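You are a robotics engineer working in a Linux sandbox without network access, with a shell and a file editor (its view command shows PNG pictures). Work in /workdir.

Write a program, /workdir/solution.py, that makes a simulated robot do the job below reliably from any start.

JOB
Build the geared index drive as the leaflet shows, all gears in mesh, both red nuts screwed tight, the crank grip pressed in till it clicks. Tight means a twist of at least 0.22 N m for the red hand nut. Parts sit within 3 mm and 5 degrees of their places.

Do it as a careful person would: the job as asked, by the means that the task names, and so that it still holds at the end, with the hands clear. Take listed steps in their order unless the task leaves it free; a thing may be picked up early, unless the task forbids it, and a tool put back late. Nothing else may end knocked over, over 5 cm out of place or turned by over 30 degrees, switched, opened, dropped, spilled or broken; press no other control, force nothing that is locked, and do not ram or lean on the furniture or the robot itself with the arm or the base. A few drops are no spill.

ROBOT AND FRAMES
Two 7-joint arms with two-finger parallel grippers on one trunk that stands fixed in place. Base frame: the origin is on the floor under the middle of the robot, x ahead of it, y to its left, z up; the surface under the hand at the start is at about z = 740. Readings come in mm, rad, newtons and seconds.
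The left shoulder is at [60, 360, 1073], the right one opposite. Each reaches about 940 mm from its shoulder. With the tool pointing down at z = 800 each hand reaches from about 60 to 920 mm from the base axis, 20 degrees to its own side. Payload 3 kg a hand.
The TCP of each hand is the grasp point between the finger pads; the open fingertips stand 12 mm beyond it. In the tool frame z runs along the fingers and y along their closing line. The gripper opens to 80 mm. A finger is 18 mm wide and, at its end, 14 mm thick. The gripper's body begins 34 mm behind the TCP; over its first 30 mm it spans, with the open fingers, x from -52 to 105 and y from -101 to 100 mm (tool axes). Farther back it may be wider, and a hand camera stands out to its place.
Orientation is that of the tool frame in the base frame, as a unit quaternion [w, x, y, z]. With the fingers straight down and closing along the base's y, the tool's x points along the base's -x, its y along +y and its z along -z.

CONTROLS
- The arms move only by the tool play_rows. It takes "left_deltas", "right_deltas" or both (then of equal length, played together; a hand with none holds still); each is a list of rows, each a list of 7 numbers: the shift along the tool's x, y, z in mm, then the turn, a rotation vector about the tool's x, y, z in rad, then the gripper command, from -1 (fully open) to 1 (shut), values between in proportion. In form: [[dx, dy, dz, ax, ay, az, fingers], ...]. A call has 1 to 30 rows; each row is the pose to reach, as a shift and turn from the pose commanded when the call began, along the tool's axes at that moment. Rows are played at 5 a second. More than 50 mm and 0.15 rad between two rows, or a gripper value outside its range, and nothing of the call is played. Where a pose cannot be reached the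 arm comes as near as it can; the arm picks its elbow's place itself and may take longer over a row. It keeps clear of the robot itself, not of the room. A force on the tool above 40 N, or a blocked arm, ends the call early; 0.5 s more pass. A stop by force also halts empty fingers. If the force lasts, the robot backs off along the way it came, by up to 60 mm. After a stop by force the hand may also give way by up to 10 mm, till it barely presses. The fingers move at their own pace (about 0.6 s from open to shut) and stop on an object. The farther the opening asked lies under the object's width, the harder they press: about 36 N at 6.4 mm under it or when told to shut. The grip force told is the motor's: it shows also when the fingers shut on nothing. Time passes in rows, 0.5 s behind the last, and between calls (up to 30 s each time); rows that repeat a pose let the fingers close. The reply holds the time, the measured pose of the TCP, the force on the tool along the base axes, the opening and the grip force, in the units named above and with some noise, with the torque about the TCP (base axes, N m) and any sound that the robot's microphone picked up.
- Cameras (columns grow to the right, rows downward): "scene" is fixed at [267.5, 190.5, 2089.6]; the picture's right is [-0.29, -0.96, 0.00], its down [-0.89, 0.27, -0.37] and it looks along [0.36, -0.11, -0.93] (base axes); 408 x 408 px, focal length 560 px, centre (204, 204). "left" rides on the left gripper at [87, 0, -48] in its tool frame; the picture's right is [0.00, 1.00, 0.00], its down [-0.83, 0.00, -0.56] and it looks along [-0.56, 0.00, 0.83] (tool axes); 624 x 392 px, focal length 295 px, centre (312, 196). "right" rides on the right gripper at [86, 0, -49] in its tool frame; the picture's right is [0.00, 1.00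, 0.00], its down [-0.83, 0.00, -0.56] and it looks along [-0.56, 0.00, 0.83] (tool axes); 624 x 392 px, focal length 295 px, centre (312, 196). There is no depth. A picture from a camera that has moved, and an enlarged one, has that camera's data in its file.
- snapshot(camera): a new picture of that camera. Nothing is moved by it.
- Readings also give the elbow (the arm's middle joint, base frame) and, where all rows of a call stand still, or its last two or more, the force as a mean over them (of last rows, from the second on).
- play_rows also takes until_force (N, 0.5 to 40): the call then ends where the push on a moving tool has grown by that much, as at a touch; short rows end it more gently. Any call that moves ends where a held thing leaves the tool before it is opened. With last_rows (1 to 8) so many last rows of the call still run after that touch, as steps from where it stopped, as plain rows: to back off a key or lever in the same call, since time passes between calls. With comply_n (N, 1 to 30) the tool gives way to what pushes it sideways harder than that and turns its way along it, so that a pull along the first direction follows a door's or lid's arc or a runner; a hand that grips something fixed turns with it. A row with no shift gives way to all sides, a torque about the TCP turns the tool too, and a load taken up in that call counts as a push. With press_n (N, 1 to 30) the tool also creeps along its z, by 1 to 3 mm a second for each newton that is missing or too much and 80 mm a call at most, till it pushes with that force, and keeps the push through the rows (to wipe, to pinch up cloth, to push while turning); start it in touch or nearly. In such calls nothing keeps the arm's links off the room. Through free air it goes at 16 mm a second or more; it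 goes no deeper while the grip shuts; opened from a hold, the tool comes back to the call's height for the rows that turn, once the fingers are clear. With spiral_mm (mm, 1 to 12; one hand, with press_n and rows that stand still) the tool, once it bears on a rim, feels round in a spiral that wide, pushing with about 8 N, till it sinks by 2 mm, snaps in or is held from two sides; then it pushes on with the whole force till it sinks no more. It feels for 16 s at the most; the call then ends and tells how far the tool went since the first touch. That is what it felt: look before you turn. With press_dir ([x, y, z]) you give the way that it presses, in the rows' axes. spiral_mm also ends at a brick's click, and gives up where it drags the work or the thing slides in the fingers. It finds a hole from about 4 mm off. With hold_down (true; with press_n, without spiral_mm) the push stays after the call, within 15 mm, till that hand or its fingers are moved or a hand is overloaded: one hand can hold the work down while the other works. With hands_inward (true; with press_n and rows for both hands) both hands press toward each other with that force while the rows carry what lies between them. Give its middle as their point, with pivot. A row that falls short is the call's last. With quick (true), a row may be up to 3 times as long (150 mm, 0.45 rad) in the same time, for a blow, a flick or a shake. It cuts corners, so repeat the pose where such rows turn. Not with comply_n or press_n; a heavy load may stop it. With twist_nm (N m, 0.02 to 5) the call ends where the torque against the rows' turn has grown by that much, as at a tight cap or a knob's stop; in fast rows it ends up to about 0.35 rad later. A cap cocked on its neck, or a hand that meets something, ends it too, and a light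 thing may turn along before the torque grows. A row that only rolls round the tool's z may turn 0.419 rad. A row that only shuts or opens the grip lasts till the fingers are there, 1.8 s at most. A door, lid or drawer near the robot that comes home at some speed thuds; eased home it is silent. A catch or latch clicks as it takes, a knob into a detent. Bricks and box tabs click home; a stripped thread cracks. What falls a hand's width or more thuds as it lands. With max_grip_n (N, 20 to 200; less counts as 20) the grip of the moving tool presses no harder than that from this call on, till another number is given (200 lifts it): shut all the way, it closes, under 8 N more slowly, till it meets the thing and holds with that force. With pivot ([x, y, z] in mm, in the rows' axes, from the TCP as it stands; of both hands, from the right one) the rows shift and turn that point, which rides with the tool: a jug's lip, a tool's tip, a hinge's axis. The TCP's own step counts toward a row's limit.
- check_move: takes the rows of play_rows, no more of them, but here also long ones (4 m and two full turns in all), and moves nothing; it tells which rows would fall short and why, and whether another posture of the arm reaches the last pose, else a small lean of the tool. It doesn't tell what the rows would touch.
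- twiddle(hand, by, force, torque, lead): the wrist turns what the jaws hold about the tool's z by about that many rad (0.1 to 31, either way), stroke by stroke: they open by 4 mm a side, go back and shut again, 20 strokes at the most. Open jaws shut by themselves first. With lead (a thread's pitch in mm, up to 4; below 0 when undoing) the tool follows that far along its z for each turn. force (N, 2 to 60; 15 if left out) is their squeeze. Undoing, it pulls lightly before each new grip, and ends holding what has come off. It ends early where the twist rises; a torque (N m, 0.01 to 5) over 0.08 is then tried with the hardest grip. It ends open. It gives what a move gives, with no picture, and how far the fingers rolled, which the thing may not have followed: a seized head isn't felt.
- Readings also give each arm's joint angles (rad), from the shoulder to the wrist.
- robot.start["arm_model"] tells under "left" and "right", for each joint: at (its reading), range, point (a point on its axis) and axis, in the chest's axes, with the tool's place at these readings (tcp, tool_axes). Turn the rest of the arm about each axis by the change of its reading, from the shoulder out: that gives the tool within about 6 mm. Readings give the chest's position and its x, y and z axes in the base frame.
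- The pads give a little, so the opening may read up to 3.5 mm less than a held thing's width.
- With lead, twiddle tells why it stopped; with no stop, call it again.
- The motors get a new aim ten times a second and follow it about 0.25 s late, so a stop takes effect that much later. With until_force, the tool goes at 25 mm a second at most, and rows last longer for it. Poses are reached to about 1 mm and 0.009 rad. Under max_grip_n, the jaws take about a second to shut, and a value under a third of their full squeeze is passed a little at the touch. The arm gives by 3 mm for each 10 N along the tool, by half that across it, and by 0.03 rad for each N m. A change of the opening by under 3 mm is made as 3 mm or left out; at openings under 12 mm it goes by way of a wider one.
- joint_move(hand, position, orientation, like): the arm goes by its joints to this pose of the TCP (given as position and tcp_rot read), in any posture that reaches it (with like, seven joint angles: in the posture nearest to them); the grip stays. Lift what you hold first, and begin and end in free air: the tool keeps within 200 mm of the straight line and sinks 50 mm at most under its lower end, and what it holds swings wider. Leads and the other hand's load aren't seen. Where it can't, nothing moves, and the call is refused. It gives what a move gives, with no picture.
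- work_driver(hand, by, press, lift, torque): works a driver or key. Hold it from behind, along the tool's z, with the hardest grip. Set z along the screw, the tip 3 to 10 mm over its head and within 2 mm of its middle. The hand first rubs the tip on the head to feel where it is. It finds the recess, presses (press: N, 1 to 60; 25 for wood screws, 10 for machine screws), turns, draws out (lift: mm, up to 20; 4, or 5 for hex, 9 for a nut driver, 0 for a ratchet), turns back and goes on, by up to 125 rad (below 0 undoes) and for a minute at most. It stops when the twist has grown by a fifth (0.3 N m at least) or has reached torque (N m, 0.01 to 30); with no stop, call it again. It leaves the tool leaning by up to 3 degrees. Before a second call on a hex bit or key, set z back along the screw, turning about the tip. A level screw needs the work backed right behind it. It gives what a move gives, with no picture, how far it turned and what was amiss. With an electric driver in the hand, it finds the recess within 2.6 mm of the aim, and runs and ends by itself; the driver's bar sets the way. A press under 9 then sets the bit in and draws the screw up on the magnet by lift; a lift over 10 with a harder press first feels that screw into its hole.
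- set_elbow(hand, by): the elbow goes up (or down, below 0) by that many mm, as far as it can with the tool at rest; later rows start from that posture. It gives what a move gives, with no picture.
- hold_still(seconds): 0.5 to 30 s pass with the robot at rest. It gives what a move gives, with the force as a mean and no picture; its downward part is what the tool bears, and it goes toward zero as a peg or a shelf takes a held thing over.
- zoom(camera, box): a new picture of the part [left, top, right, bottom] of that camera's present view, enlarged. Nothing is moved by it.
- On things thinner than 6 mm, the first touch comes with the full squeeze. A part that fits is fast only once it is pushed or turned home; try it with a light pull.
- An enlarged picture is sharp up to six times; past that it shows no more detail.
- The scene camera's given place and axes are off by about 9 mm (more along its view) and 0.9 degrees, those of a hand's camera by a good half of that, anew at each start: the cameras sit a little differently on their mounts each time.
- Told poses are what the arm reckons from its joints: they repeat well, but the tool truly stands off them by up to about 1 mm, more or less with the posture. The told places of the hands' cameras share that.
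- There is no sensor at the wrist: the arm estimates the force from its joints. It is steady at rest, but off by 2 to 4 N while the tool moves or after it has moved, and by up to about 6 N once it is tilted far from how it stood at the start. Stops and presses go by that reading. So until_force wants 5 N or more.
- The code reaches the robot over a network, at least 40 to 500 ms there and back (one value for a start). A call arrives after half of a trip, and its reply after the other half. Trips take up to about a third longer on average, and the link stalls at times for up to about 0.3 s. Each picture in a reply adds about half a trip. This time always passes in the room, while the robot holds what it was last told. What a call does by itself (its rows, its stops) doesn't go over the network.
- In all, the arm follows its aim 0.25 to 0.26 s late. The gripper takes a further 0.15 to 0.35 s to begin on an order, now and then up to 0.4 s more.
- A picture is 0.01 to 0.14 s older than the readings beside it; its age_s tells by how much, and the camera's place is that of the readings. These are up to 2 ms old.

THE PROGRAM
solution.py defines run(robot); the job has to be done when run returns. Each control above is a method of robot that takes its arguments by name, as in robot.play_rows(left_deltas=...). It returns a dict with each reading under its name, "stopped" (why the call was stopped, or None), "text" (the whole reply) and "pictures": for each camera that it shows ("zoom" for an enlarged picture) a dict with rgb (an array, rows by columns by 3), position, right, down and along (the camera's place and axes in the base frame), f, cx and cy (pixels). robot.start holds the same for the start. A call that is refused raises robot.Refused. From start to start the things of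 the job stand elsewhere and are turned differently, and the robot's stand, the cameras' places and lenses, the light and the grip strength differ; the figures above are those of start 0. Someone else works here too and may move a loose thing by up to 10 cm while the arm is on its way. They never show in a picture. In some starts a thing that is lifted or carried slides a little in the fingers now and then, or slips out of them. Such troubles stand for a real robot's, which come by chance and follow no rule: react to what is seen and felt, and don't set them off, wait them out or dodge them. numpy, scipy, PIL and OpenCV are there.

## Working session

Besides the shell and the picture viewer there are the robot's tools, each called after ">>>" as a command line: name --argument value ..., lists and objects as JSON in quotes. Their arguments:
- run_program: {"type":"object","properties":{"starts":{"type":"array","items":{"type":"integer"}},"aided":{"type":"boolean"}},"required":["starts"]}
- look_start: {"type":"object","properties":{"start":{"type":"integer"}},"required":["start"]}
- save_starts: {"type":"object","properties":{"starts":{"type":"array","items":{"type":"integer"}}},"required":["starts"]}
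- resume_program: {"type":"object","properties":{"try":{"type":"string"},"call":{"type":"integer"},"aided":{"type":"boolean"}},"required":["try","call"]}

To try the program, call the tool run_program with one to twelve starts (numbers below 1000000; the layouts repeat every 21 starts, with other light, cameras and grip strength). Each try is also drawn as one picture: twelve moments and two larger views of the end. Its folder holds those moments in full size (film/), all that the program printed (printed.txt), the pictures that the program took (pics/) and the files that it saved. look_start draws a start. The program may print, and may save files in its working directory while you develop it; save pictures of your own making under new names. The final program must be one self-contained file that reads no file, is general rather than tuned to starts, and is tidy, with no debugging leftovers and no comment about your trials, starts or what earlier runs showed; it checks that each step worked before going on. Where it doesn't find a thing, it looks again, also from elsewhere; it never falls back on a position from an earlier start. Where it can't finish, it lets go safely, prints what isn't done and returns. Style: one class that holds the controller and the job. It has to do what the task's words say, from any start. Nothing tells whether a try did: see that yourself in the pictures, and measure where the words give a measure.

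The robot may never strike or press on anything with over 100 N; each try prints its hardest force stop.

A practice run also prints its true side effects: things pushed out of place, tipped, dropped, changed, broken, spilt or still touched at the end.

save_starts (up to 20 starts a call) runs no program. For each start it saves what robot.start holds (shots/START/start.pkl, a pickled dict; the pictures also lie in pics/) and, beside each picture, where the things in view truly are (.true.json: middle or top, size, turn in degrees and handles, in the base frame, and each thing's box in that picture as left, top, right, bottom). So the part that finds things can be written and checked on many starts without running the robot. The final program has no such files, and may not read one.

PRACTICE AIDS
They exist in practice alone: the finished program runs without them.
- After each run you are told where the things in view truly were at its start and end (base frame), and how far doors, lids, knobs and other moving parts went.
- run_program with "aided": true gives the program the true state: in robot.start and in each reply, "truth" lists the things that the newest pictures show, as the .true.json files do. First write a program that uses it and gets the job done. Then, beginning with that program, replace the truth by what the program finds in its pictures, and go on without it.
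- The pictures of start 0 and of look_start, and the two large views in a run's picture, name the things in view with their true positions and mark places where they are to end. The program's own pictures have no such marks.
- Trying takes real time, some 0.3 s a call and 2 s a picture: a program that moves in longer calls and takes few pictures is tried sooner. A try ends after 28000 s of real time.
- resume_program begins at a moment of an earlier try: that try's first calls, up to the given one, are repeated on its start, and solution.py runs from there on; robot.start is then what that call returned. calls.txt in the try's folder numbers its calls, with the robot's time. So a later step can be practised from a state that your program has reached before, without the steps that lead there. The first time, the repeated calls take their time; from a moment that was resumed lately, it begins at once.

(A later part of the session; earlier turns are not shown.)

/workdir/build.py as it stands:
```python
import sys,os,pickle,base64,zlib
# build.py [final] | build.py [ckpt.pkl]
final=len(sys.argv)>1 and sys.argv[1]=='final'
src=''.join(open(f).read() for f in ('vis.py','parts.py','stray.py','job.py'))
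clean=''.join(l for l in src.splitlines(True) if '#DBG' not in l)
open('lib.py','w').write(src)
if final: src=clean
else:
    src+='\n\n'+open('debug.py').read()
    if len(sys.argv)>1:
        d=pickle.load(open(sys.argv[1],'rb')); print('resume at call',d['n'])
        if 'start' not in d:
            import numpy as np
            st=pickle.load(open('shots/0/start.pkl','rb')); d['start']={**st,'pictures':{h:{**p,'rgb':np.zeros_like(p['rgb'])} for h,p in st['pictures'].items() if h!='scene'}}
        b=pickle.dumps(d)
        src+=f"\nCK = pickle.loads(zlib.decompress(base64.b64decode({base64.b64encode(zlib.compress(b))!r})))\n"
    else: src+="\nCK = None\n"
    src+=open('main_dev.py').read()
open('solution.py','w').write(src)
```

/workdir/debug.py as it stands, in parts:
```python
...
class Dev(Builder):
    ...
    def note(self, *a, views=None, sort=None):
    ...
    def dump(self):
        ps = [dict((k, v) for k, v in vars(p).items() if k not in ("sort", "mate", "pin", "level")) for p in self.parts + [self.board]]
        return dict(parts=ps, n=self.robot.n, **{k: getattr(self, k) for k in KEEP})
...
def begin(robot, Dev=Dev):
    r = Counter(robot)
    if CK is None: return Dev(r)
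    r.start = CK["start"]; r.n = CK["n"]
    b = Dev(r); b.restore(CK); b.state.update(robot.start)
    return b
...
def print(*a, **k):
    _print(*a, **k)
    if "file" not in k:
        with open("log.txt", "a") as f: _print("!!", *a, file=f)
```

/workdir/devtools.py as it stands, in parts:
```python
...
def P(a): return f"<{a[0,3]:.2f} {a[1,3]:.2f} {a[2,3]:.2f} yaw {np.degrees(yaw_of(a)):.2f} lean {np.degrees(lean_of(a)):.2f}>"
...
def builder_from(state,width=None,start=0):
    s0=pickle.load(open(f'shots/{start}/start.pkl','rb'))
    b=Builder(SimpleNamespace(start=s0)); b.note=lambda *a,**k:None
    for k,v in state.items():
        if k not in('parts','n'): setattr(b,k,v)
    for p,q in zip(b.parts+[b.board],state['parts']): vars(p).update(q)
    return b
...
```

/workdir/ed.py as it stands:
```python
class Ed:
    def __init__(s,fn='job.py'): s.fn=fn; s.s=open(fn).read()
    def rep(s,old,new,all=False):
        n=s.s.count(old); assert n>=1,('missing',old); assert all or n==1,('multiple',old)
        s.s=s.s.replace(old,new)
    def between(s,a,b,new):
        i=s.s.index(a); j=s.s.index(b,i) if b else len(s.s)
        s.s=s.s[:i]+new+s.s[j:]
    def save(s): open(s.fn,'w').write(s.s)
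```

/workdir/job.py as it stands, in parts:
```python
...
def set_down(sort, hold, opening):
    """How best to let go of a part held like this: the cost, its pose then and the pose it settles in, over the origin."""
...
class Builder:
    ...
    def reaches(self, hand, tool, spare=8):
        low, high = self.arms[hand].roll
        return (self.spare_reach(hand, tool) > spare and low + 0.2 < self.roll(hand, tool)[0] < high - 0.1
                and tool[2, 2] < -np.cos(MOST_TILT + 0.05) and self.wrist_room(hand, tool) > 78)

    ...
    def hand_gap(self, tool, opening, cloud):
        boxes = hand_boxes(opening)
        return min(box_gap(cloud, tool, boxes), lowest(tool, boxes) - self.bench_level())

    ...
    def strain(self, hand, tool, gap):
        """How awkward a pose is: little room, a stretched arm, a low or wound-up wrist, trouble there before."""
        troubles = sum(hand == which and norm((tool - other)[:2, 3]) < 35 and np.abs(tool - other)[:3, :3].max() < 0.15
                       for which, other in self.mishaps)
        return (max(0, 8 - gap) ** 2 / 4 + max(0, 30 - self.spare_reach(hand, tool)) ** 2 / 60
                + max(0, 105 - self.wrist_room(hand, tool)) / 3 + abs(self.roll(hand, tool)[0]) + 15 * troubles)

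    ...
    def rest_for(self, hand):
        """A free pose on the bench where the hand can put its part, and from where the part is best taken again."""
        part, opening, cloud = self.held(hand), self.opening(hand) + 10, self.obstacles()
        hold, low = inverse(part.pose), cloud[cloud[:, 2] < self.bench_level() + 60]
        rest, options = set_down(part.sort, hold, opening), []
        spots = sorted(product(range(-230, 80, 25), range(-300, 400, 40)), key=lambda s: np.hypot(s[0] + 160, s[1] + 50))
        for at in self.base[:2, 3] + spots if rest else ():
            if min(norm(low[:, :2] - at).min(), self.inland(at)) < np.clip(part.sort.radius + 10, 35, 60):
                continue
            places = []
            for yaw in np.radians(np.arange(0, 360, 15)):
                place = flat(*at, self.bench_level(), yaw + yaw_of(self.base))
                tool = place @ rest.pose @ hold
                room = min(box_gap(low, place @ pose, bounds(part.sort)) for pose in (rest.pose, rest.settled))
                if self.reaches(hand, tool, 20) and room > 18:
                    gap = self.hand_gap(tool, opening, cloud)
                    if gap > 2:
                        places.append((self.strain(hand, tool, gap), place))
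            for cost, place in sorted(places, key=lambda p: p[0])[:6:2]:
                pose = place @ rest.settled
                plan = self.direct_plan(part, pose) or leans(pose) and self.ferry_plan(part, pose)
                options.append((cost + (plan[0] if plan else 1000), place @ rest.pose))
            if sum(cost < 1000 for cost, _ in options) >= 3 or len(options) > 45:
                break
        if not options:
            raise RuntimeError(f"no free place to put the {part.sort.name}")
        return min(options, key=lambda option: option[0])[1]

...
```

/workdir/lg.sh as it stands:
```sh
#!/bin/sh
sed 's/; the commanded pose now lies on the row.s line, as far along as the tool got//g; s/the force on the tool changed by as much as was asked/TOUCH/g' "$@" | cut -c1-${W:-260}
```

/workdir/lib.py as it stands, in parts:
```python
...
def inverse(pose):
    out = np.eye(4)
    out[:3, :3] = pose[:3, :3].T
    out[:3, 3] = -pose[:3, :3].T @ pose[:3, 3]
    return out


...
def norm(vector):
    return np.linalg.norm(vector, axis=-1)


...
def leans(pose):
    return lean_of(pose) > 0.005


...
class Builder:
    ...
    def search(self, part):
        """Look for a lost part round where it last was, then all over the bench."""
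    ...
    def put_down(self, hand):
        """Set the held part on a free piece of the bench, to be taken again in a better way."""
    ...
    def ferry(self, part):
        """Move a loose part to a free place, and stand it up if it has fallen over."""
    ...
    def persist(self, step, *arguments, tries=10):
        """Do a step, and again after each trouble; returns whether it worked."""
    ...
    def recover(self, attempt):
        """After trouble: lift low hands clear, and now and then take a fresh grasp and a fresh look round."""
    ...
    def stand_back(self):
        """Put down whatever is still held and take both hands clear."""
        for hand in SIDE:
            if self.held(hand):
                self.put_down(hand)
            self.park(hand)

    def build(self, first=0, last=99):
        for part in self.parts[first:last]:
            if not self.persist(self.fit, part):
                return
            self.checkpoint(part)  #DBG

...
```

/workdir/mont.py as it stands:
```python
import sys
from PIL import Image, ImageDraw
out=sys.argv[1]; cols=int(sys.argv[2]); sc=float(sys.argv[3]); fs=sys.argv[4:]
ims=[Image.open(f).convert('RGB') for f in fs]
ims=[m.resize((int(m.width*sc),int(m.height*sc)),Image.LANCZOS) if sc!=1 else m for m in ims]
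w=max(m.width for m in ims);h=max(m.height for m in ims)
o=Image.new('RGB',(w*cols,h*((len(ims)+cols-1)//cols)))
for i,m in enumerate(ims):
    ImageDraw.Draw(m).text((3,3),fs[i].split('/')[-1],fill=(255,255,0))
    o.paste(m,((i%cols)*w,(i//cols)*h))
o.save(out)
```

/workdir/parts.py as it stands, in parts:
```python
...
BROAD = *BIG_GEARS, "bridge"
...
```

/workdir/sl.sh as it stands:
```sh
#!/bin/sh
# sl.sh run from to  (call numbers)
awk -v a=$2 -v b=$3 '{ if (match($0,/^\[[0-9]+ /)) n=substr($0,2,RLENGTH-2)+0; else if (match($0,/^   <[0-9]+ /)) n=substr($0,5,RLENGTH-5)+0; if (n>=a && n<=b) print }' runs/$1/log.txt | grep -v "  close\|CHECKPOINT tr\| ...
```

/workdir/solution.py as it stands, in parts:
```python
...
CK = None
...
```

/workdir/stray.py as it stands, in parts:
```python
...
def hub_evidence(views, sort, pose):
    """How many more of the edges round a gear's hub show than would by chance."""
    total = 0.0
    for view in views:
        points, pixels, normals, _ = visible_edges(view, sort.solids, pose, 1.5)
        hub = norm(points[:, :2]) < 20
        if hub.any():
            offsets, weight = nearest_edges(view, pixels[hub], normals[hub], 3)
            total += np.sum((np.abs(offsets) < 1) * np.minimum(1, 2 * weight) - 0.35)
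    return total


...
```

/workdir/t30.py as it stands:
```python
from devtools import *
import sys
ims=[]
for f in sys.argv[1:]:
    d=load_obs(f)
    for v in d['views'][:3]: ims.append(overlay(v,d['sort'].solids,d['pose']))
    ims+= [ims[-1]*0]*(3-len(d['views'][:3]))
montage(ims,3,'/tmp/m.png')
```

```bash
cd /workdir && cat > main_one.py <<'EOF'
def run(robot):
    b = begin(robot)
    try:
        k = sum(p.done for p in b.parts)
        b.recover(1)
        b.build(k, k + 1)
        b.stand_back()
    except Exception:
        print(traceback.format_exc())
EOF
cat > main_flip.py <<'EOF'
def run(robot):
    b = begin(robot)
    part = b.parts[CK["index"]]
    def step():
        for _ in range(6):
            if part.hand: b.put_down(part.hand)
            elif part.pose is None: b.search(part); b.note("FOUND", part.pose)
            elif leans(part.pose): b.ferry(part)
            else: return
    try:
        b.persist(step, tries=4)
        b.stand_back()
    except Exception:
        print(traceback.format_exc())
EOF
python3 - <<'EOF'
import pickle
from lib import *
for s,k in (('49','02'),('48','00')):
    d=pickle.load(open(f'runs/018_start{s}/drop{k}.pkl','rb')); st=d['state']; st['index']=d['index']
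    print(st.keys(), st['n'], st['parts'][d['index']])
    pickle.dump(st,open(f'runs/018_start{s}/flip.pkl','wb'))
EOF
ls runs/020_start69/tr*.pkl runs/020_start72/tr*.pkl runs/020_start65/tr*.pkl | tr '\n' ' '; cp main_flip.py main_dev.py; python3 build.py runs/018_start48/flip.pkl
```

```text
dict_keys(['parts', 'n', 'jaw', 'mount', 'lens', 'base', 'bench', 'leaflet', 'arms', 'felt', 'looks', 'index']) 143 {'pose': None, 'last_seen': array([712.0652084 , -39.70187467, 893.02239009]), 'hand': None, 'fitted': False, 'done': False}
dict_keys(['parts', 'n', 'jaw', 'mount', 'lens', 'base', 'bench', 'leaflet', 'arms', 'felt', 'looks', 'index']) 96 {'pose': None, 'last_seen': array([788.73934199, -80.72127813, 876.62667158]), 'hand': None, 'fitted': False, 'done': False}
runs/020_start65/tr0088.pkl runs/020_start65/tr0163.pkl runs/020_start65/tr0238.pkl runs/020_start65/tr0279.pkl runs/020_start65/tr0327.pkl runs/020_start65/tr0338.pkl runs/020_start65/tr0363.pkl runs/020_start65/tr0389.pkl runs/020_start69/tr0088.pkl runs/020_start69/tr0137.pkl runs/020_start69/tr0214.pkl runs/020_start69/tr0292.pkl runs/020_start69/tr0386.pkl runs/020_start69/tr0454.pkl runs/020_start69/tr0522.pkl runs/020_start69/tr0616.pkl runs/020_start69/tr0684.pkl runs/020_start69/tr0752.pkl runs/020_start69/tr0846.pkl runs/020_start72/tr0088.pkl runs/020_start72/tr0102.pkl runs/020_start72/tr0177.pkl runs/020_start72/tr0226.pkl runs/020_start72/tr0276.pkl runs/020_start72/tr0333.pkl runs/020_start72/tr0405.pkl runs/020_start72/tr0451.pkl runs/020_start72/tr0497.pkl runs/020_start72/tr0569.pkl runs/020_start72/tr0615.pkl runs/020_start72/tr0661.pkl runs/020_start72/tr0733.pkl resume at call 96
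```

>>> resume_program --try "018_start48" --call 96 --aided true

```text
start 48: the program ran to its end; ended at 190 s after 11 calls; force stops 0; side effects: none; picture: runs/021_start48/film.png
truly, at the start (base frame, mm): short white spacer middle [667.0, 274.0, 753.0], turned -79.0 degrees; short white spacer middle [655.0, 333.0, 753.0], turned -79.0 degrees; tall blue spacer middle [643.0, 392.0, 759.0], turned -79.0 degrees; middle gear middle [673.0, -152.0, 752.0], turned -99.0 degrees; crank gear middle [820.0, 312.0, 760.0], turned -88.0 degrees; walnut pinion middle [668.0, -305.0, 746.0], turned -69.0 degrees; marked index gear middle [818.0, -327.0, 752.0], turned -111.0 degrees; beech pillar middle [731.0, 287.0, 771.0], turned -79.0 degrees; beech pillar middle [719.0, 346.0, 771.0], turned -79.0 degrees; cherry bridge middle [896.0, 157.0, 746.0], turned -85.0 degrees; crank arm middle [826.0, 405.0, 746.0], turned -116.0 degrees; red hand nut middle [810.0, -194.0, 749.0], turned -122.0 degrees; red hand nut middle [888.0, -95.0, 749.0], turned -68.0 degrees; crank grip middle [707.0, 405.0, 771.0], turned -79.0 degrees; peg board middle [687.0, 342.0, 751.0], turned -79.0 degrees; drive base middle [730.0, 70.0, 785.0], turned -90.0 degrees
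truly, at the end (base frame, mm): short white spacer middle [667.0, 274.0, 753.0], turned -79.0 degrees; short white spacer middle [655.0, 333.0, 753.0], turned -79.0 degrees; tall blue spacer middle [643.0, 392.0, 759.0], turned -79.0 degrees; middle gear middle [673.0, -152.0, 752.0], turned -99.0 degrees; crank gear middle [820.0, 312.0, 760.0], turned -88.0 degrees; walnut pinion middle [668.0, -305.0, 746.0], turned -69.0 degrees; marked index gear middle [818.0, -327.0, 752.0], turned -111.0 degrees; beech pillar middle [731.0, 287.0, 771.0], turned -79.0 degrees; beech pillar middle [719.0, 346.0, 771.0], turned -79.0 degrees; cherry bridge middle [896.0, 157.0, 746.0], turned -85.0 degrees; crank arm middle [826.0, 405.0, 746.0], turned -116.0 degrees; red hand nut middle [810.0, -194.0, 749.0], turned -122.0 degrees; red hand nut middle [888.0, -95.0, 749.0], turned -68.0 degrees; crank grip middle [707.0, 405.0, 771.0], turned -79.0 degrees; peg board middle [687.0, 342.0, 751.0], turned -79.0 degrees
```

```bash
cd /workdir; W=220 ./lg.sh runs/021_start48/log.txt | tail -30; cat runs/021_start48/trace.txt | cut -c1-100 | head; head -5 runs/018_start48/calls.txt; sed -n 90,100p runs/018_start48/calls.txt | cut -c1-150; sed -n 90,100p runs/018_start48/trace.txt | cut -c1-100
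```

```text
[106 156s]  spot peg board []
[106 156s]  spot white spacer []
[106 156s]  spot white spacer []
[106 156s]  spot blue spacer []
[106 156s]  spot middle gear []
[106 156s]  spot crank gear []
[106 156s]  spot pinion []
[106 156s]  spot pillar []
[106 156s]  spot pillar []
[106 156s]  spot bridge []
[106 156s]  spot nut []
[106 156s]  spot nut []
[106 156s]  spot crank arm []
[106 156s]  spot crank grip []
[106 156s] o001 tumbled index gear 0.60 <816.5 -327.5 741.5 yaw 33.2 lean 0.5> spot [ 817.02 -328.78  752.15]
[106 156s] o002 tumbled index gear 0.60 <816.6 -327.6 741.4 yaw -2.9 lean 0.6> spot [ 805.4  -307.66  762.08]
[106 156s] o003 tumbled index gear 0.60 <816.6 -327.6 741.3 yaw -2.9 lean 0.6> spot [ 809.48 -353.96  747.73]
[106 156s] o004 tumbled index gear 0.60 <816.6 -327.6 741.4 yaw -2.9 lean 0.6> spot [ 856.41 -324.24  748.09]
[106 156s] o005 tumbled index gear 0.29 <805.3 -302.4 772.7 yaw -38.2 lean 16.3> spot [ 780.5  -254.42  815.58]
[106 156s]  FOUND <816.6 -327.5 740.4 yaw -2.9 lean 0.0>
97 play_rows left 141.0 [650.5, 469.2, 1002.0] F [-0.7, 0.7, 1.9] M [-0.02, 0.05, 0.03] w 79.5 0.0 q
98 play_rows right 144.2 [743.5, -34.6, 1039.1] F [0.7, -1.1, -0.8] M [0.0, -0.04, -0.29] w 79.9 0.1
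99 hold_still right 145.4 [743.3, -34.9, 1039.6] F [0.5, -0.8, -0.8] M [-0.02, -0.01, -0.19] w 79.9 
101 play_rows right 150.6 [760.8, -134.6, 1039.7] F [0.2, -0.4, 0.0] M [0.15, 0.05, -0.3] w 79.9 0.0
102 hold_still right 151.8 [760.8, -134.5, 1039.7] F [0.2, -0.5, 0.1] M [0.15, 0.06, -0.3] w 79.9 0.
104 play_rows right 155.3 [726.8, -80.2, 1039.4] F [1.6, -0.8, -0.8] M [0.03, -0.02, -0.11] w 79.9 0
105 hold_still right 156.5 [726.8, -80.2, 1039.3] F [1.7, -0.7, -0.8] M [0.03, -0.01, -0.11] w 79.9 
107 play_rows right 190.1 [650.3, -470.4, 1002.6] F [2.5, -1.3, 0.0] M [0.08, 0.26, -0.14] w 79.9 0.
1 1.3 s play_rows
2 2.8 s play_rows
3 4.0 s hold_still
4 4.1 s snapshot
5 8.8 s play_rows
90 137.0 s check_move
91 137.1 s check_move
92 137.2 s check_move
93 137.4 s check_move
94 137.5 s check_move
95 137.6 s check_move
96 137.8 s check_move
97 137.9 s check_move
98 138.0 s check_move
99 138.1 s check_move
100 138.3 s check_move
118 hold_still right 214.3 [530.0, -359.6, 984.0] F [1.5, -1.1, 0.7] M [0.39, 0.23, -0.15] w 79.9 0.
120 play_rows left 217.4 [643.7, 392.8, 800.5] F [-0.7, 0.5, 1.3] M [-0.08, -0.04, 0.03] w 38.1 0.0 
121 hold_still right 218.6 [530.0, -359.6, 984.0] F [1.1, 0.1, -0.5] M [0.16, 0.23, -0.34] w 79.9 0.
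123 play_rows left 219.7 [644.2, 391.1, 792.2] F [-0.3, 0.6, 0.1] M [-0.03, 0.16, 0.0] w 38.1 0.1 q 
124 play_rows left 220.9 [644.2, 391.5, 777.7] F [-0.1, 0.7, 1.5] M [0.04, -0.04, 0.16] w 38.1 0.0 q
125 play_rows left 222.0 [644.0, 391.8, 770.2] F [-0.6, 0.6, 1.2] M [-0.27, 0.05, 0.15] w 38.1 0.1 q
126 play_rows left 223.0 [644.3, 391.8, 767.9] F [-0.1, 1.0, 1.9] M [-0.1, -0.05, 0.12] w 38.1 0.1 q
127 play_rows left 224.2 [644.2, 391.7, 768.0] F [-0.3, 0.8, 2.0] M [-0.13, -0.07, 0.13] w 22.9 30.2
128 play_rows left 225.7 [644.0, 391.8, 797.3] F [-0.5, 0.7, 1.1] M [-0.01, -0.07, -0.03] w 22.9 30.
129 play_rows left 228.9 [756.4, 34.9, 862.3] F [-0.1, 1.0, 0.4] M [-0.21, 0.21, -0.08] w 22.9 29.3 
130 play_rows left 230.6 [756.6, 34.5, 862.2] F [0.5, 0.8, 1.2] M [-0.17, 0.13, -0.01] w 79.9 0.0 q 
```

```bash
cd /workdir && python3 t30.py runs/021_start48/o001.pkl; grep -n "snapshot\|play_rows" runs/018_start48/calls.txt | sed -n 75,110p | tr '\n' ';'
```

```text
176:176 186.8 s play_rows;177:177 187.8 s play_rows;178:178 188.8 s play_rows;179:179 189.9 s play_rows;180:180 191.3 s play_rows;181:181 192.7 s play_rows;182:182 195.6 s play_rows;183:183 197.8 s play_rows;185:185 201.9 s play_rows;186:186 203.3 s play_rows;188:188 204.7 s snapshot;189:189 204.8 s snapshot;190:190 207.3 s play_rows;192:192 208.8 s snapshot;193:193 209.0 s snapshot;194:194 213.1 s play_rows;196:196 214.4 s snapshot;197:197 214.6 s snapshot;198:198 217.4 s play_rows;201:201 219.7 s play_rows;202:202 220.9 s play_rows;203:203 222.0 s play_rows;204:204 223.0 s play_rows;205:205 224.2 s play_rows;206:206 225.7 s play_rows;207:207 228.9 s play_rows;208:208 230.6 s play_rows;210:210 234.8 s play_rows;211:211 236.0 s play_rows;213:213 237.4 s snapshot;214:214 237.6 s snapshot;215:215 240.1 s play_rows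;217:217 241.5 s snapshot;218:218 241.6 s snapshot;219:219 245.8 s play_rows;221:221 247.1 s snapshot;
```

View /tmp/m.png

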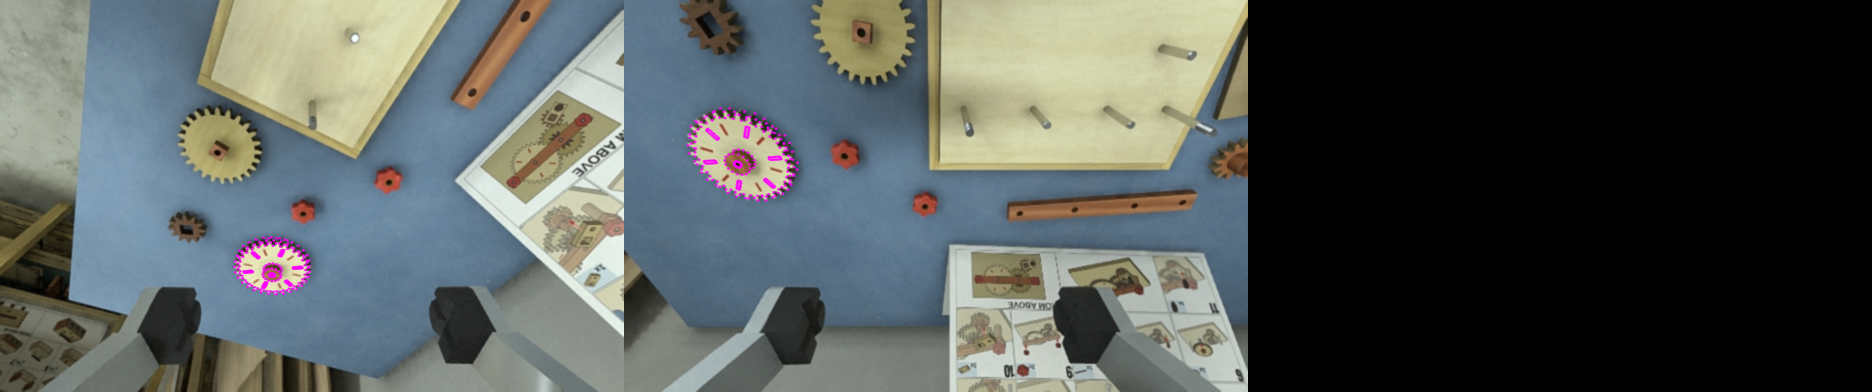

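```bash
cd /workdir && python3 - <<'EOF'
from ed import Ed
e=Ed('stray.py')
e.rep('hub = norm(points[:, :2]) < 20','hub = norm(points[:, :2]) < sort.radius - 12')
e.rep("How many more of the edges round a gear's hub show than would by chance.","How many more of the edges of a gear's hub and marks show than would by chance.")
e.save()
import pickle
for s,n in (('48',197),):
    st=pickle.load(open(f'runs/018_start{s}/flip.pkl','rb')); st['n']=n; pickle.dump(st,open(f'runs/018_start{s}/flip.pkl','wb'))
EOF
python3 build.py runs/018_start48/flip.pkl; grep -n "snapshot" runs/018_start49/calls.txt | tail -n +20 | awk '{print $1}' | cut -d: -f1 | tr '\n' ' '
```

```text
resume at call 197
69 72 162 163 166 167 170 171 188 189 192 193 196 197 215 216 219 220 223 224 240 241 244 245 248 249 265 266 269 270 273 274 290 291 294 295 298 299 316 317 320 321 324 325 341 342 345 346 349 350 371 372 375 376 379 380 396 397 400 401 404 405 421 422 425 426 429 430 446 447 450 451 454 455 
```

>>> resume_program --try "018_start48" --call 197 --aided true

```text
start 48: the program ran to its end; ended at 285 s after 23 calls; force stops 0; side effects: drive index is still touched; picture: runs/022_start48/film.png
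truly, at the start (base frame, mm): short white spacer middle [667.0, 274.0, 753.0], turned -79.0 degrees; short white spacer middle [655.0, 333.0, 753.0], turned -79.0 degrees; tall blue spacer middle [643.0, 392.0, 759.0], turned -79.0 degrees; middle gear middle [673.0, -152.0, 752.0], turned -99.0 degrees; crank gear middle [820.0, 312.0, 760.0], turned -88.0 degrees; walnut pinion middle [668.0, -305.0, 746.0], turned -69.0 degrees; marked index gear middle [818.0, -327.0, 752.0], turned -111.0 degrees; beech pillar middle [731.0, 287.0, 771.0], turned -79.0 degrees; beech pillar middle [719.0, 346.0, 771.0], turned -79.0 degrees; cherry bridge middle [896.0, 157.0, 746.0], turned -85.0 degrees; crank arm middle [826.0, 405.0, 746.0], turned -116.0 degrees; red hand nut middle [810.0, -194.0, 749.0], turned -122.0 degrees; red hand nut middle [888.0, -95.0, 749.0], turned -68.0 degrees; crank grip middle [707.0, 405.0, 771.0], turned -79.0 degrees; peg board middle [687.0, 342.0, 751.0], turned -79.0 degrees; drive base middle [730.0, 70.0, 785.0], turned -90.0 degrees
truly, at the end (base frame, mm): short white spacer middle [667.0, 274.0, 753.0], turned -79.0 degrees; short white spacer middle [655.0, 333.0, 753.0], turned -79.0 degrees; tall blue spacer middle [643.0, 392.0, 759.0], turned -79.0 degrees; middle gear middle [668.0, -150.0, 752.0], turned -97.0 degrees; crank gear middle [810.0, 313.0, 758.0], turned 37.0 degrees; walnut pinion middle [668.0, -305.0, 746.0], turned -69.0 degrees; marked index gear middle [728.0, -176.0, 857.0], turned 44.0 degrees; beech pillar middle [731.0, 288.0, 771.0], turned -70.0 degrees; beech pillar middle [719.0, 346.0, 771.0], turned -79.0 degrees; cherry bridge middle [896.0, 157.0, 746.0], turned -85.0 degrees; crank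 arm middle [826.0, 405.0, 746.0], turned -116.0 degrees; red hand nut middle [822.0, -201.0, 749.0], turned -112.0 degrees; red hand nut middle [888.0, -95.0, 749.0], turned -68.0 degrees; crank grip middle [707.0, 405.0, 771.0], turned -79.0 degrees; drive base middle [730.0, 70.0, 785.0], turned -90.0 degrees; peg board middle [687.0, 342.0, 751.0], turned -79.0 degrees
Trouble: no free place to put the index gear
Trouble: no free place to put the index gear
Trouble: no free place to put the index gear
Trouble: no free place to put the index gear
Traceback (most recent call last):
  File "solution.py", line 2093, in run
    b.stand_back()
    ~~~~~~~~~~~~^^
  File "solution.py", line 1989, in stand_back
    self.put_down(hand)
    ~~~~~~~~~~~~~^^^^^^
  File "solution.py", line 1593, in put_down
    part, rest = self.held(hand), self.rest_for(hand)
                                  ~~~~~~~~~~~~~^^^^^^
  File "solution.py", line 1552, in rest_for
    raise RuntimeError(f"no free place to put the {part.sort.name}")
RuntimeError: no free place to put the index gear
```

```bash
cd /workdir && W=220 ./lg.sh runs/022_start48/log.txt | grep -v " spot [a-z]" | head -30; python3 - <<'EOF'
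from ed import Ed
e=Ed('job.py')
e.rep('''                if self.reaches(hand, tool, 20) and room > 18:
                    gap = self.hand_gap(tool, opening, cloud)
                    if gap > 2:
                        places.append((self.strain(hand, tool, gap), place))''','''                if self.reaches(hand, tool, 20) and room > (3 if part.sort.name in BROAD else 18):
                    gap = self.hand_gap(tool, opening, cloud)
                    if gap > 2:
                        places.append((self.strain(hand, tool, gap) + max(0, 18 - room), place))''')
e.save()
EOF
python3 build.py; cat > t34.py <<'EOF'
from devtools import *
import glob
f=sorted(glob.glob('runs/022_start48/tr*.pkl'))[0]; d=pickle.load(open(f,'rb')); d.pop('start'); b=builder_from(d)
p=b.parts[6]; h=p.hand; b.state[h+'_gripper_width']=64
rest=set_down(p.sort,inverse(p.pose),74); print(rest and (P(rest.pose),rest.cost), P(inverse(p.pose)))
print(P(b.rest_for(h)))
EOF
python3 t34.py
```

```text
[207 234s] o001 tumbled index gear 0.93 <734.7 -180.0 766.6 yaw -6.1 lean 170.3> spot [ 744.55 -177.08  772.61]
[207 234s]  FOUND <734.7 -180.0 766.6 yaw -6.1 lean 170.3>
[207 234s]  ferry index gear 67.51 46.84 right 116 <675.4 -153.2 774.8 yaw -24.4 lean 125.7>
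[211 272s] o002 relocate index gear 0.96 <734.7 -179.6 766.4 yaw -6.0 lean 169.9>
[213 274s]    close 10 [-7.4   3.83  5.72] [ 0.    0.05 -0.19]
[214 275s]    close 3 [-2.3   0.43  1.02] [ 0.    0.05 -0.19]
[216 278s]  gripped 2.44 64.40 29.70 [0.3, -0.8, -0.7]
[217 280s]  
!! Trouble: no free place to put the index gear
[217 280s]  CHECKPOINT tr0217 real 176s
[218 283s]  
!! Trouble: no free place to put the index gear
[218 283s]  CHECKPOINT tr0218 real 180s
[219 284s]  
!! Trouble: no free place to put the index gear
[219 284s]  CHECKPOINT tr0219 real 181s
[220 285s]  
!! Trouble: no free place to put the index gear
!! Traceback (most recent call last):
  File "solution.py", line 2093, in run
    b.stand_back()
    ~~~~~~~~~~~~^^
  File "solution.py", line 1989, in stand_back
    self.put_down(hand)
    ~~~~~~~~~~~~~^^^^^^
  File "solution.py", line 1593, in put_down
    part, rest = self.held(hand), self.rest_for(hand)
                                  ~~~~~~~~~~~~~^^^^^^
  File "solution.py", line 1552, in rest_for
    raise RuntimeError(f"no free place to put the {part.sort.name}")
('<31.90 10.50 55.89 yaw -16.82 lean 62.00>', 20.666666666666668) <-63.05 -20.55 3.57 yaw 18.19 lean 63.85>Traceback (most recent call last):
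  File "/workdir/t34.py", line 6, in <module>
    print(P(b.rest_for(h)))
            ~~~~~~~~~~^^^
  File "/workdir/lib.py", line 1552, in rest_for
    raise RuntimeError(f"no free place to put the {part.sort.name}")
RuntimeError: no free place to put the index gear
```

```bash
cd /workdir && python3 - <<'EOF'
from ed import Ed
e=Ed('job.py')
e.rep('''        spots = sorted(product(range(-230, 80, 25), range(-300, 400, 40)), key=lambda s: np.hypot(s[0] + 160, s[1] + 50))''','''        spots = sorted(product(range(-230, 80, 25), range(-540, 560, 40)), key=lambda s: np.hypot(s[0] + 160, s[1] + 50))''')
e.save()
EOF
python3 build.py; time python3 t34.py; python3 build.py runs/018_start48/flip.pkl
```

```text
('<31.90 10.50 55.89 yaw -16.82 lean 62.00>', 20.666666666666668) <-63.05 -20.55 3.57 yaw 18.19 lean 63.85>
<833.54 -309.35 796.29 yaw -32.26 lean 62.00>
resume at call 197
real	0m0.890s
user	0m1.055s
sys	0m0.040s
```

>>> resume_program --try "018_start48" --call 197 --aided true

```text
start 48: the program ran to its end; ended at 354 s after 41 calls; force stops 0; side effects: none; picture: runs/023_start48/film.png
truly, at the start (base frame, mm): short white spacer middle [667.0, 274.0, 753.0], turned -79.0 degrees; short white spacer middle [655.0, 333.0, 753.0], turned -79.0 degrees; tall blue spacer middle [643.0, 392.0, 759.0], turned -79.0 degrees; middle gear middle [673.0, -152.0, 752.0], turned -99.0 degrees; crank gear middle [820.0, 312.0, 760.0], turned -88.0 degrees; walnut pinion middle [668.0, -305.0, 746.0], turned -69.0 degrees; marked index gear middle [818.0, -327.0, 752.0], turned -111.0 degrees; beech pillar middle [731.0, 287.0, 771.0], turned -79.0 degrees; beech pillar middle [719.0, 346.0, 771.0], turned -79.0 degrees; cherry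 bridge middle [896.0, 157.0, 746.0], turned -85.0 degrees; crank arm middle [826.0, 405.0, 746.0], turned -116.0 degrees; red hand nut middle [810.0, -194.0, 749.0], turned -122.0 degrees; red hand nut middle [888.0, -95.0, 749.0], turned -68.0 degrees; crank grip middle [707.0, 405.0, 771.0], turned -79.0 degrees; peg board middle [687.0, 342.0, 751.0], turned -79.0 degrees; drive base middle [730.0, 70.0, 785.0], turned -90.0 degrees
truly, at the end (base frame, mm): short white spacer middle [667.0, 274.0, 753.0], turned -79.0 degrees; short white spacer middle [655.0, 333.0, 753.0], turned -79.0 degrees; tall blue spacer middle [643.0, 392.0, 759.0], turned -79.0 degrees; middle gear middle [668.0, -150.0, 752.0], turned -97.0 degrees; crank gear middle [810.0, 313.0, 758.0], turned 37.0 degrees; walnut pinion middle [668.0, -305.0, 746.0], turned -69.0 degrees; marked index gear middle [778.0, -392.0, 752.0], turned -70.0 degrees; beech pillar middle [731.0, 288.0, 771.0], turned -70.0 degrees; beech pillar middle [719.0, 346.0, 771.0], turned -79.0 degrees; cherry bridge middle [896.0, 157.0, 746.0], turned -85.0 degrees; crank arm middle [826.0, 405.0, 746.0], turned -116.0 degrees; red hand nut middle [822.0, -201.0, 749.0], turned -112.0 degrees; red hand nut middle [888.0, -95.0, 749.0], turned -68.0 degrees; crank grip middle [707.0, 405.0, 771.0], turned -79.0 degrees; peg board middle [687.0, 342.0, 751.0], turned -79.0 degrees
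```

```bash
cd /workdir && W=220 ./lg.sh runs/023_start48/log.txt | grep -v "]  spot [a-z]" | head -30; cp main_one.py main_dev.py; python3 build.py runs/020_start72/tr0276.pkl; grep -c snapshot runs/020_start72/calls.txt; sed -n 270,300p runs/020_start72/calls.txt | tr '\n' ';'; grep "^27[0-9] " runs/020_start72/trace.txt | cut -c1-60
```

```text
[207 233s] o001 tumbled index gear 0.91 <734.7 -180.0 766.6 yaw 137.4 lean 170.3> spot [ 743.73 -176.09  773.03]
[207 233s]  FOUND <734.7 -180.0 766.6 yaw 137.4 lean 170.3>
[207 233s]  ferry index gear 67.52 46.85 right 116 <675.5 -153.1 774.8 yaw -24.1 lean 125.7>
[211 272s] o002 relocate index gear 0.96 <734.6 -179.8 766.4 yaw 137.5 lean 169.9>
[213 274s]    close 10 [-8.27  3.48  5.35] [-0.18 -0.02  0.12]
[214 275s]    close 3 [-1.57  0.88  1.35] [-0.18 -0.02  0.12]
[216 278s]  gripped 2.24 64.40 29.70 [1.5, -0.8, 0.2]
[217 279s]  rest <808.5 -392.9 796.3 yaw -149.0 lean 62.0>
[224 299s] o003 hold index gear 0.82 <822.6 -393.7 827.7 yaw -159.2 lean 45.0> moved [-15.81  -0.13   5.65] [  0.06 -16.99   0.19] width 64.40
[237 328s] o004 tumbled index gear 0.92 <778.4 -392.0 740.6 yaw 110.2 lean 0.1> spot [ 778.24 -392.46  752.15]
[237 328s]  FOUND <778.4 -392.0 740.4 yaw 110.2 lean 0.0>
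resume at call 276
220
270 566.5 s play_rows;271 567.7 s play_rows;272 569.1 s play_rows;273 573.6 s play_rows;274 576.6 s play_rows;275 578.3 s hold_still;276 579.5 s play_rows;277 580.5 s play_rows;278 584.4 s play_rows;279 585.6 s hold_still;280 585.7 s snapshot;281 589.0 s play_rows;282 590.2 s hold_still;283 590.3 s snapshot;284 595.2 s play_rows;285 596.4 s hold_still;286 596.5 s snapshot;287 626.7 s snapshot;288 630.0 s play_rows;289 631.2 s hold_still;290 631.3 s snapshot;291 634.0 s play_rows;292 635.2 s hold_still;293 635.3 s snapshot;294 638.0 s play_rows;295 639.3 s hold_still;296 639.4 s snapshot;297 641.4 s play_rows;298 642.6 s hold_still;299 642.8 s snapshot;300 644.9 s play_rows;270 play_rows left 566.5 [682.7, -168.8, 767.1] F [0.3, 0.7,
271 play_rows left 567.7 [682.9, -168.8, 767.3] F [-0.2, 1.2
272 play_rows left 569.1 [683.0, -168.6, 788.7] F [0.0, 0.5,
273 play_rows left 573.6 [713.3, -28.4, 877.2] F [-1.3, -0.7
274 play_rows left 576.6 [745.9, 126.0, 881.5] F [-0.1, -0.4
275 hold_still right 578.3 [488.5, -530.2, 1002.3] F [-1.0, 
276 play_rows left 579.5 [745.9, 126.3, 881.4] F [-0.3, -0.2
277 play_rows left 580.5 [745.8, 126.4, 889.9] F [-0.3, -0.4
278 play_rows left 584.4 [689.9, 123.1, 935.9] F [0.0, -1.2,
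279 hold_still right 585.6 [488.5, -530.2, 1002.3] F [-0.7, 
```

>>> resume_program --try "020_start72" --call 276 --aided true

```text
start 72: the program ran to its end; ended at 765 s after 70 calls; force stops 0; side effects: none; picture: runs/024_start72/film.png
truly, at the start (base frame, mm): short white spacer middle [627.0, 318.0, 753.0], turned -85.0 degrees; short white spacer middle [622.0, 378.0, 753.0], turned -85.0 degrees; tall blue spacer middle [617.0, 437.0, 759.0], turned -85.0 degrees; middle gear middle [684.0, -169.0, 752.0], turned -83.0 degrees; crank gear middle [888.0, 295.0, 760.0], turned -72.0 degrees; walnut pinion middle [687.0, -317.0, 746.0], turned -97.0 degrees; marked index gear middle [826.0, -282.0, 752.0], turned -89.0 degrees; beech pillar middle [692.0, 323.0, 771.0], turned -85.0 degrees; beech pillar middle [687.0, 383.0, 771.0], turned -85.0 degrees; cherry bridge middle [866.0, 97.0, 746.0], turned -83.0 degrees; crank arm middle [788.0, 356.0, 746.0], turned -114.0 degrees; red hand nut middle [856.0, -96.0, 749.0], turned -72.0 degrees; red hand nut middle [827.0, -172.0, 749.0], turned -85.0 degrees; crank grip middle [682.0, 443.0, 771.0], turned -85.0 degrees; peg board middle [654.0, 383.0, 751.0], turned -85.0 degrees; drive base middle [730.0, 70.0, 785.0], turned -90.0 degrees
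truly, at the end (base frame, mm): short white spacer middle [687.0, 150.0, 762.0], turned -91.0 degrees; short white spacer middle [749.0, 114.0, 762.0], turned 115.0 degrees; tall blue spacer middle [749.0, 30.0, 768.0], turned -116.0 degrees; middle gear middle [749.0, 114.0, 778.0], turned 90.0 degrees; crank gear middle [888.0, 295.0, 760.0], turned -72.0 degrees; walnut pinion middle [687.0, -317.0, 746.0], turned -97.0 degrees; marked index gear middle [826.0, -282.0, 752.0], turned -89.0 degrees; beech pillar middle [692.0, 323.0, 771.0], turned -85.0 degrees; beech pillar middle [687.0, 383.0, 771.0], turned -85.0 degrees; cherry bridge middle [866.0, 97.0, 746.0], turned -83.0 degrees; crank arm middle [788.0, 356.0, 746.0], turned -114.0 degrees; red hand nut middle [856.0, -96.0, 749.0], turned -72.0 degrees; red hand nut middle [827.0, -172.0, 749.0], turned -85.0 degrees; crank grip middle [682.0, 443.0, 771.0], turned -85.0 degrees; peg board middle [654.0, 383.0, 751.0], turned -85.0 degrees
```

```bash
cd /workdir; W=220 ./lg.sh runs/024_start72/log.txt | grep -v "]  spot [a-z]\|  close" | head -40;  python3 build.py runs/020_start65/tr0327.pkl; ./sl.sh 020_start65 320 340 | head
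```

```text
[276 580s]  CHECKPOINT tr0276 real 432s
[288 601s] o001 tumbled middle gear 0.79 <729.0 71.8 809.0 yaw 141.7 lean 89.9> spot [722.68  77.41 786.77]
[288 601s]  ferry middle gear 16.61 15.28 left 38 <711.4 49.5 810.7 yaw 64.4 lean 127.5>
[292 636s] o002 relocate middle gear 0.91 <728.3 71.4 809.2 yaw 143.2 lean 90.1>
[297 643s]  gripped 3.08 17.40 33.30 [-1.9, -1.9, 0.7]
[298 644s]  rest <599.6 -150.9 743.3 yaw 150.0 lean 4.0>
[303 654s] o003 hold middle gear 0.74 <599.0 -151.5 763.8 yaw 150.8 lean 4.0> moved [ 0.77 -0.63  0.88] [-0.9  -0.14 -0.1 ] width 17.40
[317 686s] o004 tumbled middle gear 0.89 <601.0 -152.3 740.3 yaw -30.5 lean 0.4> spot [ 600.45 -153.34  751.78]
[317 686s]  direct middle gear 1.45 left 0 <600.9 -152.3 765.3 yaw 149.5 lean 180.0>
[321 720s] o005 relocate middle gear 0.92 <600.6 -151.7 739.8 yaw -30.5 lean 0.0>
[326 726s]  gripped 3.44 17.40 33.40 [-0.6, -0.6, 0.9]
[332 737s] o006 base 0.85 0.79 <729.5 69.1 757.4 yaw -90.0 lean 0.1>
[335 741s] o007 hold middle gear 0.86 <749.1 113.3 849.9 yaw -89.9 lean 0.2> moved [-0.02 -0.3  -0.06] [-0.02  0.16 -0.09] width 17.40
[339 745s]  lined up [-0.07 -0.56 46.63] [-0.02 -0.32 -0.38] short 0
   <340 play_rows> stopped in row 7 (left hand): TOUCH []
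[340 747s]  lowered [-0.07  0.34 43.23] [-2.7, -0.3, 0.3] [0.19, 0.06, 0.17]
   <341 play_rows> stopped in row 3 (left hand): it sank and bears again, or is held from two sides; the commanded pose is now the measured one ['the left tool went since the first touch: [-2.0, -0.7, 0.1]']
[341 757s]  eased 0 [-1.57 -0.36  0.43] <748.3 113.8 791.1 yaw 90.2 lean 179.4> [1.1, -1.0, 2.6]
[345 761s] o008 fitted middle gear 0.83 <748.3 113.4 765.8 yaw -90.0 lean 0.0> local <-44.3 18.8 8.4 yaw 0.0 lean 0.0> 1
[345 761s]  CHECKPOINT ck04 real 707s
resume at call 327
[320 797s] o028 relocate crank gear 0.88 <550.2 94.6 741.1 yaw 106.7 lean 0.0>
[325 805s]  gripped 2.86 17.40 24.80 [-0.1, 1.8, 2.1]
   <327 play_rows> stopped in row 17 (left hand): the held thing left the tool; the commanded pose is now the measured one []
!! Trouble: the crank gear slipped out of the fingers
[337 829s] o029 tumbled crank gear 0.81 <710.6 196.2 788.1 yaw 39.2 lean 117.6> spot [717.66 197.79 780.95] known False
[338 829s]  FOUND crank gear [727. 188. 779.] <710.6 196.2 788.1 yaw 39.2 lean 117.6> truth [([725.0, 189.0, 778.0], 118)]
!! Trouble: the crank gear can't be taken where it lies
!! Trouble: the crank gear can't be taken where it lies
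```

>>> resume_program --try "020_start65" --call 327 --aided true

```text
start 65: the program ran to its end; ended at 1605 s after 365 calls; force stops 0; side effects: none; picture: runs/025_start65/film.png
truly, at the start (base frame, mm): short white spacer middle [588.0, 330.0, 753.0], turned -102.0 degrees; short white spacer middle [600.0, 389.0, 753.0], turned -102.0 degrees; tall blue spacer middle [612.0, 448.0, 759.0], turned -102.0 degrees; middle gear middle [608.0, -163.0, 752.0], turned -63.0 degrees; crank gear middle [787.0, 276.0, 760.0], turned -81.0 degrees; walnut pinion middle [636.0, -331.0, 746.0], turned -84.0 degrees; marked index gear middle [836.0, -289.0, 752.0], turned -101.0 degrees; beech pillar middle [651.0, 317.0, 771.0], turned -102.0 degrees; beech pillar middle [664.0, 376.0, 771.0], turned -102.0 degrees; cherry bridge middle [877.0, 42.0, 746.0], turned -87.0 degrees; crank arm middle [891.0, 386.0, 746.0], turned -100.0 degrees; red hand nut middle [717.0, -158.0, 749.0], turned -79.0 degrees; red hand nut middle [802.0, -145.0, 749.0], turned -128.0 degrees; crank grip middle [676.0, 435.0, 771.0], turned -102.0 degrees; peg board middle [632.0, 385.0, 751.0], turned -102.0 degrees; drive base middle [730.0, 70.0, 785.0], turned -90.0 degrees
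truly, at the end (base frame, mm): short white spacer middle [688.0, 151.0, 762.0], turned -83.0 degrees; tall blue spacer middle [751.0, 31.0, 768.0], turned -97.0 degrees; middle gear middle [751.0, 115.0, 778.0], turned -88.0 degrees; crank gear middle [872.0, 230.0, 760.0], turned -79.0 degrees; walnut pinion middle [636.0, -331.0, 746.0], turned -84.0 degrees; marked index gear middle [836.0, -289.0, 752.0], turned -101.0 degrees; beech pillar middle [651.0, 317.0, 771.0], turned -102.0 degrees; beech pillar middle [664.0, 376.0, 771.0], turned -102.0 degrees; cherry bridge middle [877.0, 42.0, 746.0], turned -87.0 degrees; crank arm middle [891.0, 386.0, 746.0], turned -100.0 degrees; red hand nut middle [717.0, -158.0, 749.0], turned -79.0 degrees; red hand nut middle [802.0, -145.0, 749.0], turned -128.0 degrees; crank grip middle [676.0, 435.0, 771.0], turned -102.0 degrees; peg board middle [632.0, 385.0, 751.0], turned -102.0 degrees
Trouble: the crank gear wasn't found
Trouble: the crank gear wasn't found
Trouble: the crank gear wasn't found
Trouble: the crank gear wasn't found
Trouble: the crank gear wasn't found
Trouble: the crank gear wasn't found
Trouble: the crank gear wasn't found
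Trouble: the crank gear wasn't found
Trouble: the crank gear wasn't found
Trouble: the crank gear wasn't found
```

```bash
cd /workdir; W=220 ./lg.sh runs/025_start65/log.txt | grep -v "]  spot [a-z]\|  close" | head -60
```

```text
[327 811s]  CHECKPOINT tr0327 real 628s
[338 833s] o001 tumbled crank gear 0.83 <710.6 196.4 788.0 yaw 39.2 lean 117.7> spot [717.66 197.79 780.95]
[339 833s] o002 checked crank gear 0.90 <710.5 196.4 788.3 yaw 39.1 lean 117.8>
[339 833s]  nudge crank gear left <721.1 190.7 823.9 yaw 180.0 lean 180.0> [-0.5   0.87  0.  ] -23.45
   <342 play_rows> stopped in row 7 (left hand): TOUCH []
[343 872s]  dragged <701.9 225.4 826.8 yaw -179.8 lean 179.5> [0.7, -0.1, 5.4]
[378 934s]  
!! Trouble: the crank gear wasn't found
[378 934s]  CHECKPOINT tr0378 real 757s
[404 993s]  
!! Trouble: the crank gear wasn't found
[404 993s]  CHECKPOINT tr0404 real 797s
[456 1095s]  
!! Trouble: the crank gear wasn't found
[456 1095s]  CHECKPOINT tr0456 real 874s
[482 1151s]  
!! Trouble: the crank gear wasn't found
[482 1151s]  CHECKPOINT tr0482 real 922s
[508 1212s]  
!! Trouble: the crank gear wasn't found
[508 1212s]  CHECKPOINT tr0508 real 970s
[560 1312s]  
!! Trouble: the crank gear wasn't found
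[560 1312s]  CHECKPOINT tr0560 real 1049s
[586 1368s]  
!! Trouble: the crank gear wasn't found
[586 1368s]  CHECKPOINT tr0586 real 1098s
[612 1428s]  
!! Trouble: the crank gear wasn't found
[612 1428s]  CHECKPOINT tr0612 real 1146s
[665 1534s]  
!! Trouble: the crank gear wasn't found
[665 1534s]  CHECKPOINT tr0665 real 1232s
[691 1589s]  
!! Trouble: the crank gear wasn't found
```

```bash
cd /workdir && ls runs/025_start65/pics | head -30 | tr '\n' ' '; grep "spot" runs/025_start65/log.txt | grep -v "\[\]" | head; grep "^3[3-7][0-9] " runs/025_start65/truth.txt | grep -o "^[0-9]* \|crank gear[^;]*" | tr '\n' ' '; python3 mont.py /tmp/m.png 3 1 $(ls runs/025_start65/pics/*.png | sed -n 4,15p)
```

```text
379_left.json 379_left.png 382_left.json 382_left.png 386_left.json 386_left.png 387_zoom.json 387_zoom.png 396_left.json 396_left.png 399_left.json 399_left.png 402_left.json 402_left.png 405_left.json 405_left.png 408_left.json 408_left.png 411_left.json 411_left.png 414_left.json 414_left.png 417_left.json 417_left.png 422_right.json 422_right.png 425_right.json 425_right.png 428_right.json 428_right.png [338 833s] o001 tumbled crank gear 0.83 <710.6 196.4 788.0 yaw 39.2 lean 117.7> spot [717.66 197.79 780.95]
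[378 934s]  spot nut [((0.74), ([ 802., -146.,  741.])), ((0.66), ([ 803., -146.,  741.]))]
[430 1046s]  spot nut [((0.7), ([ 803., -146.,  741.])), ((0.69), ([ 802., -146.,  741.]))]
[586 1368s]  spot nut [((0.72), ([ 801., -146.,  741.]))]
[638 1481s]  spot nut [((0.69), ([ 803., -145.,  741.])), ((0.66), ([ 801., -146.,  741.]))]
332  crank gear [725.0, 189.0, 778.0] y-91 t118 335  crank gear [725.0, 189.0, 778.0] y-91 t118 338  crank gear [725.0, 189.0, 778.0] y-91 t118 339  crank gear [725.0, 189.0, 778.0] y-91 t118 347  crank gear [872.0, 230.0, 760.0] y-79 t119 350  crank gear [872.0, 230.0, 760.0] y-79 t119 353  crank gear [872.0, 230.0, 760.0] y-79 t119 356  crank gear [872.0, 230.0, 760.0] y-79 t119 359  crank gear [872.0, 230.0, 760.0] y-79 t119 362  crank gear [872.0, 230.0, 760.0] y-79 t119 365  crank gear [872.0, 230.0, 760.0] y-79 t119 368  crank gear [872.0, 230.0, 760.0] y-79 t119 372  crank gear [872.0, 230.0, 760.0] y-79 t119 375  crank gear [872.0, 230.0, 760.0] y-79 t119 378  crank gear [872.0, 230.0, 760.0] y-79 t119 
```

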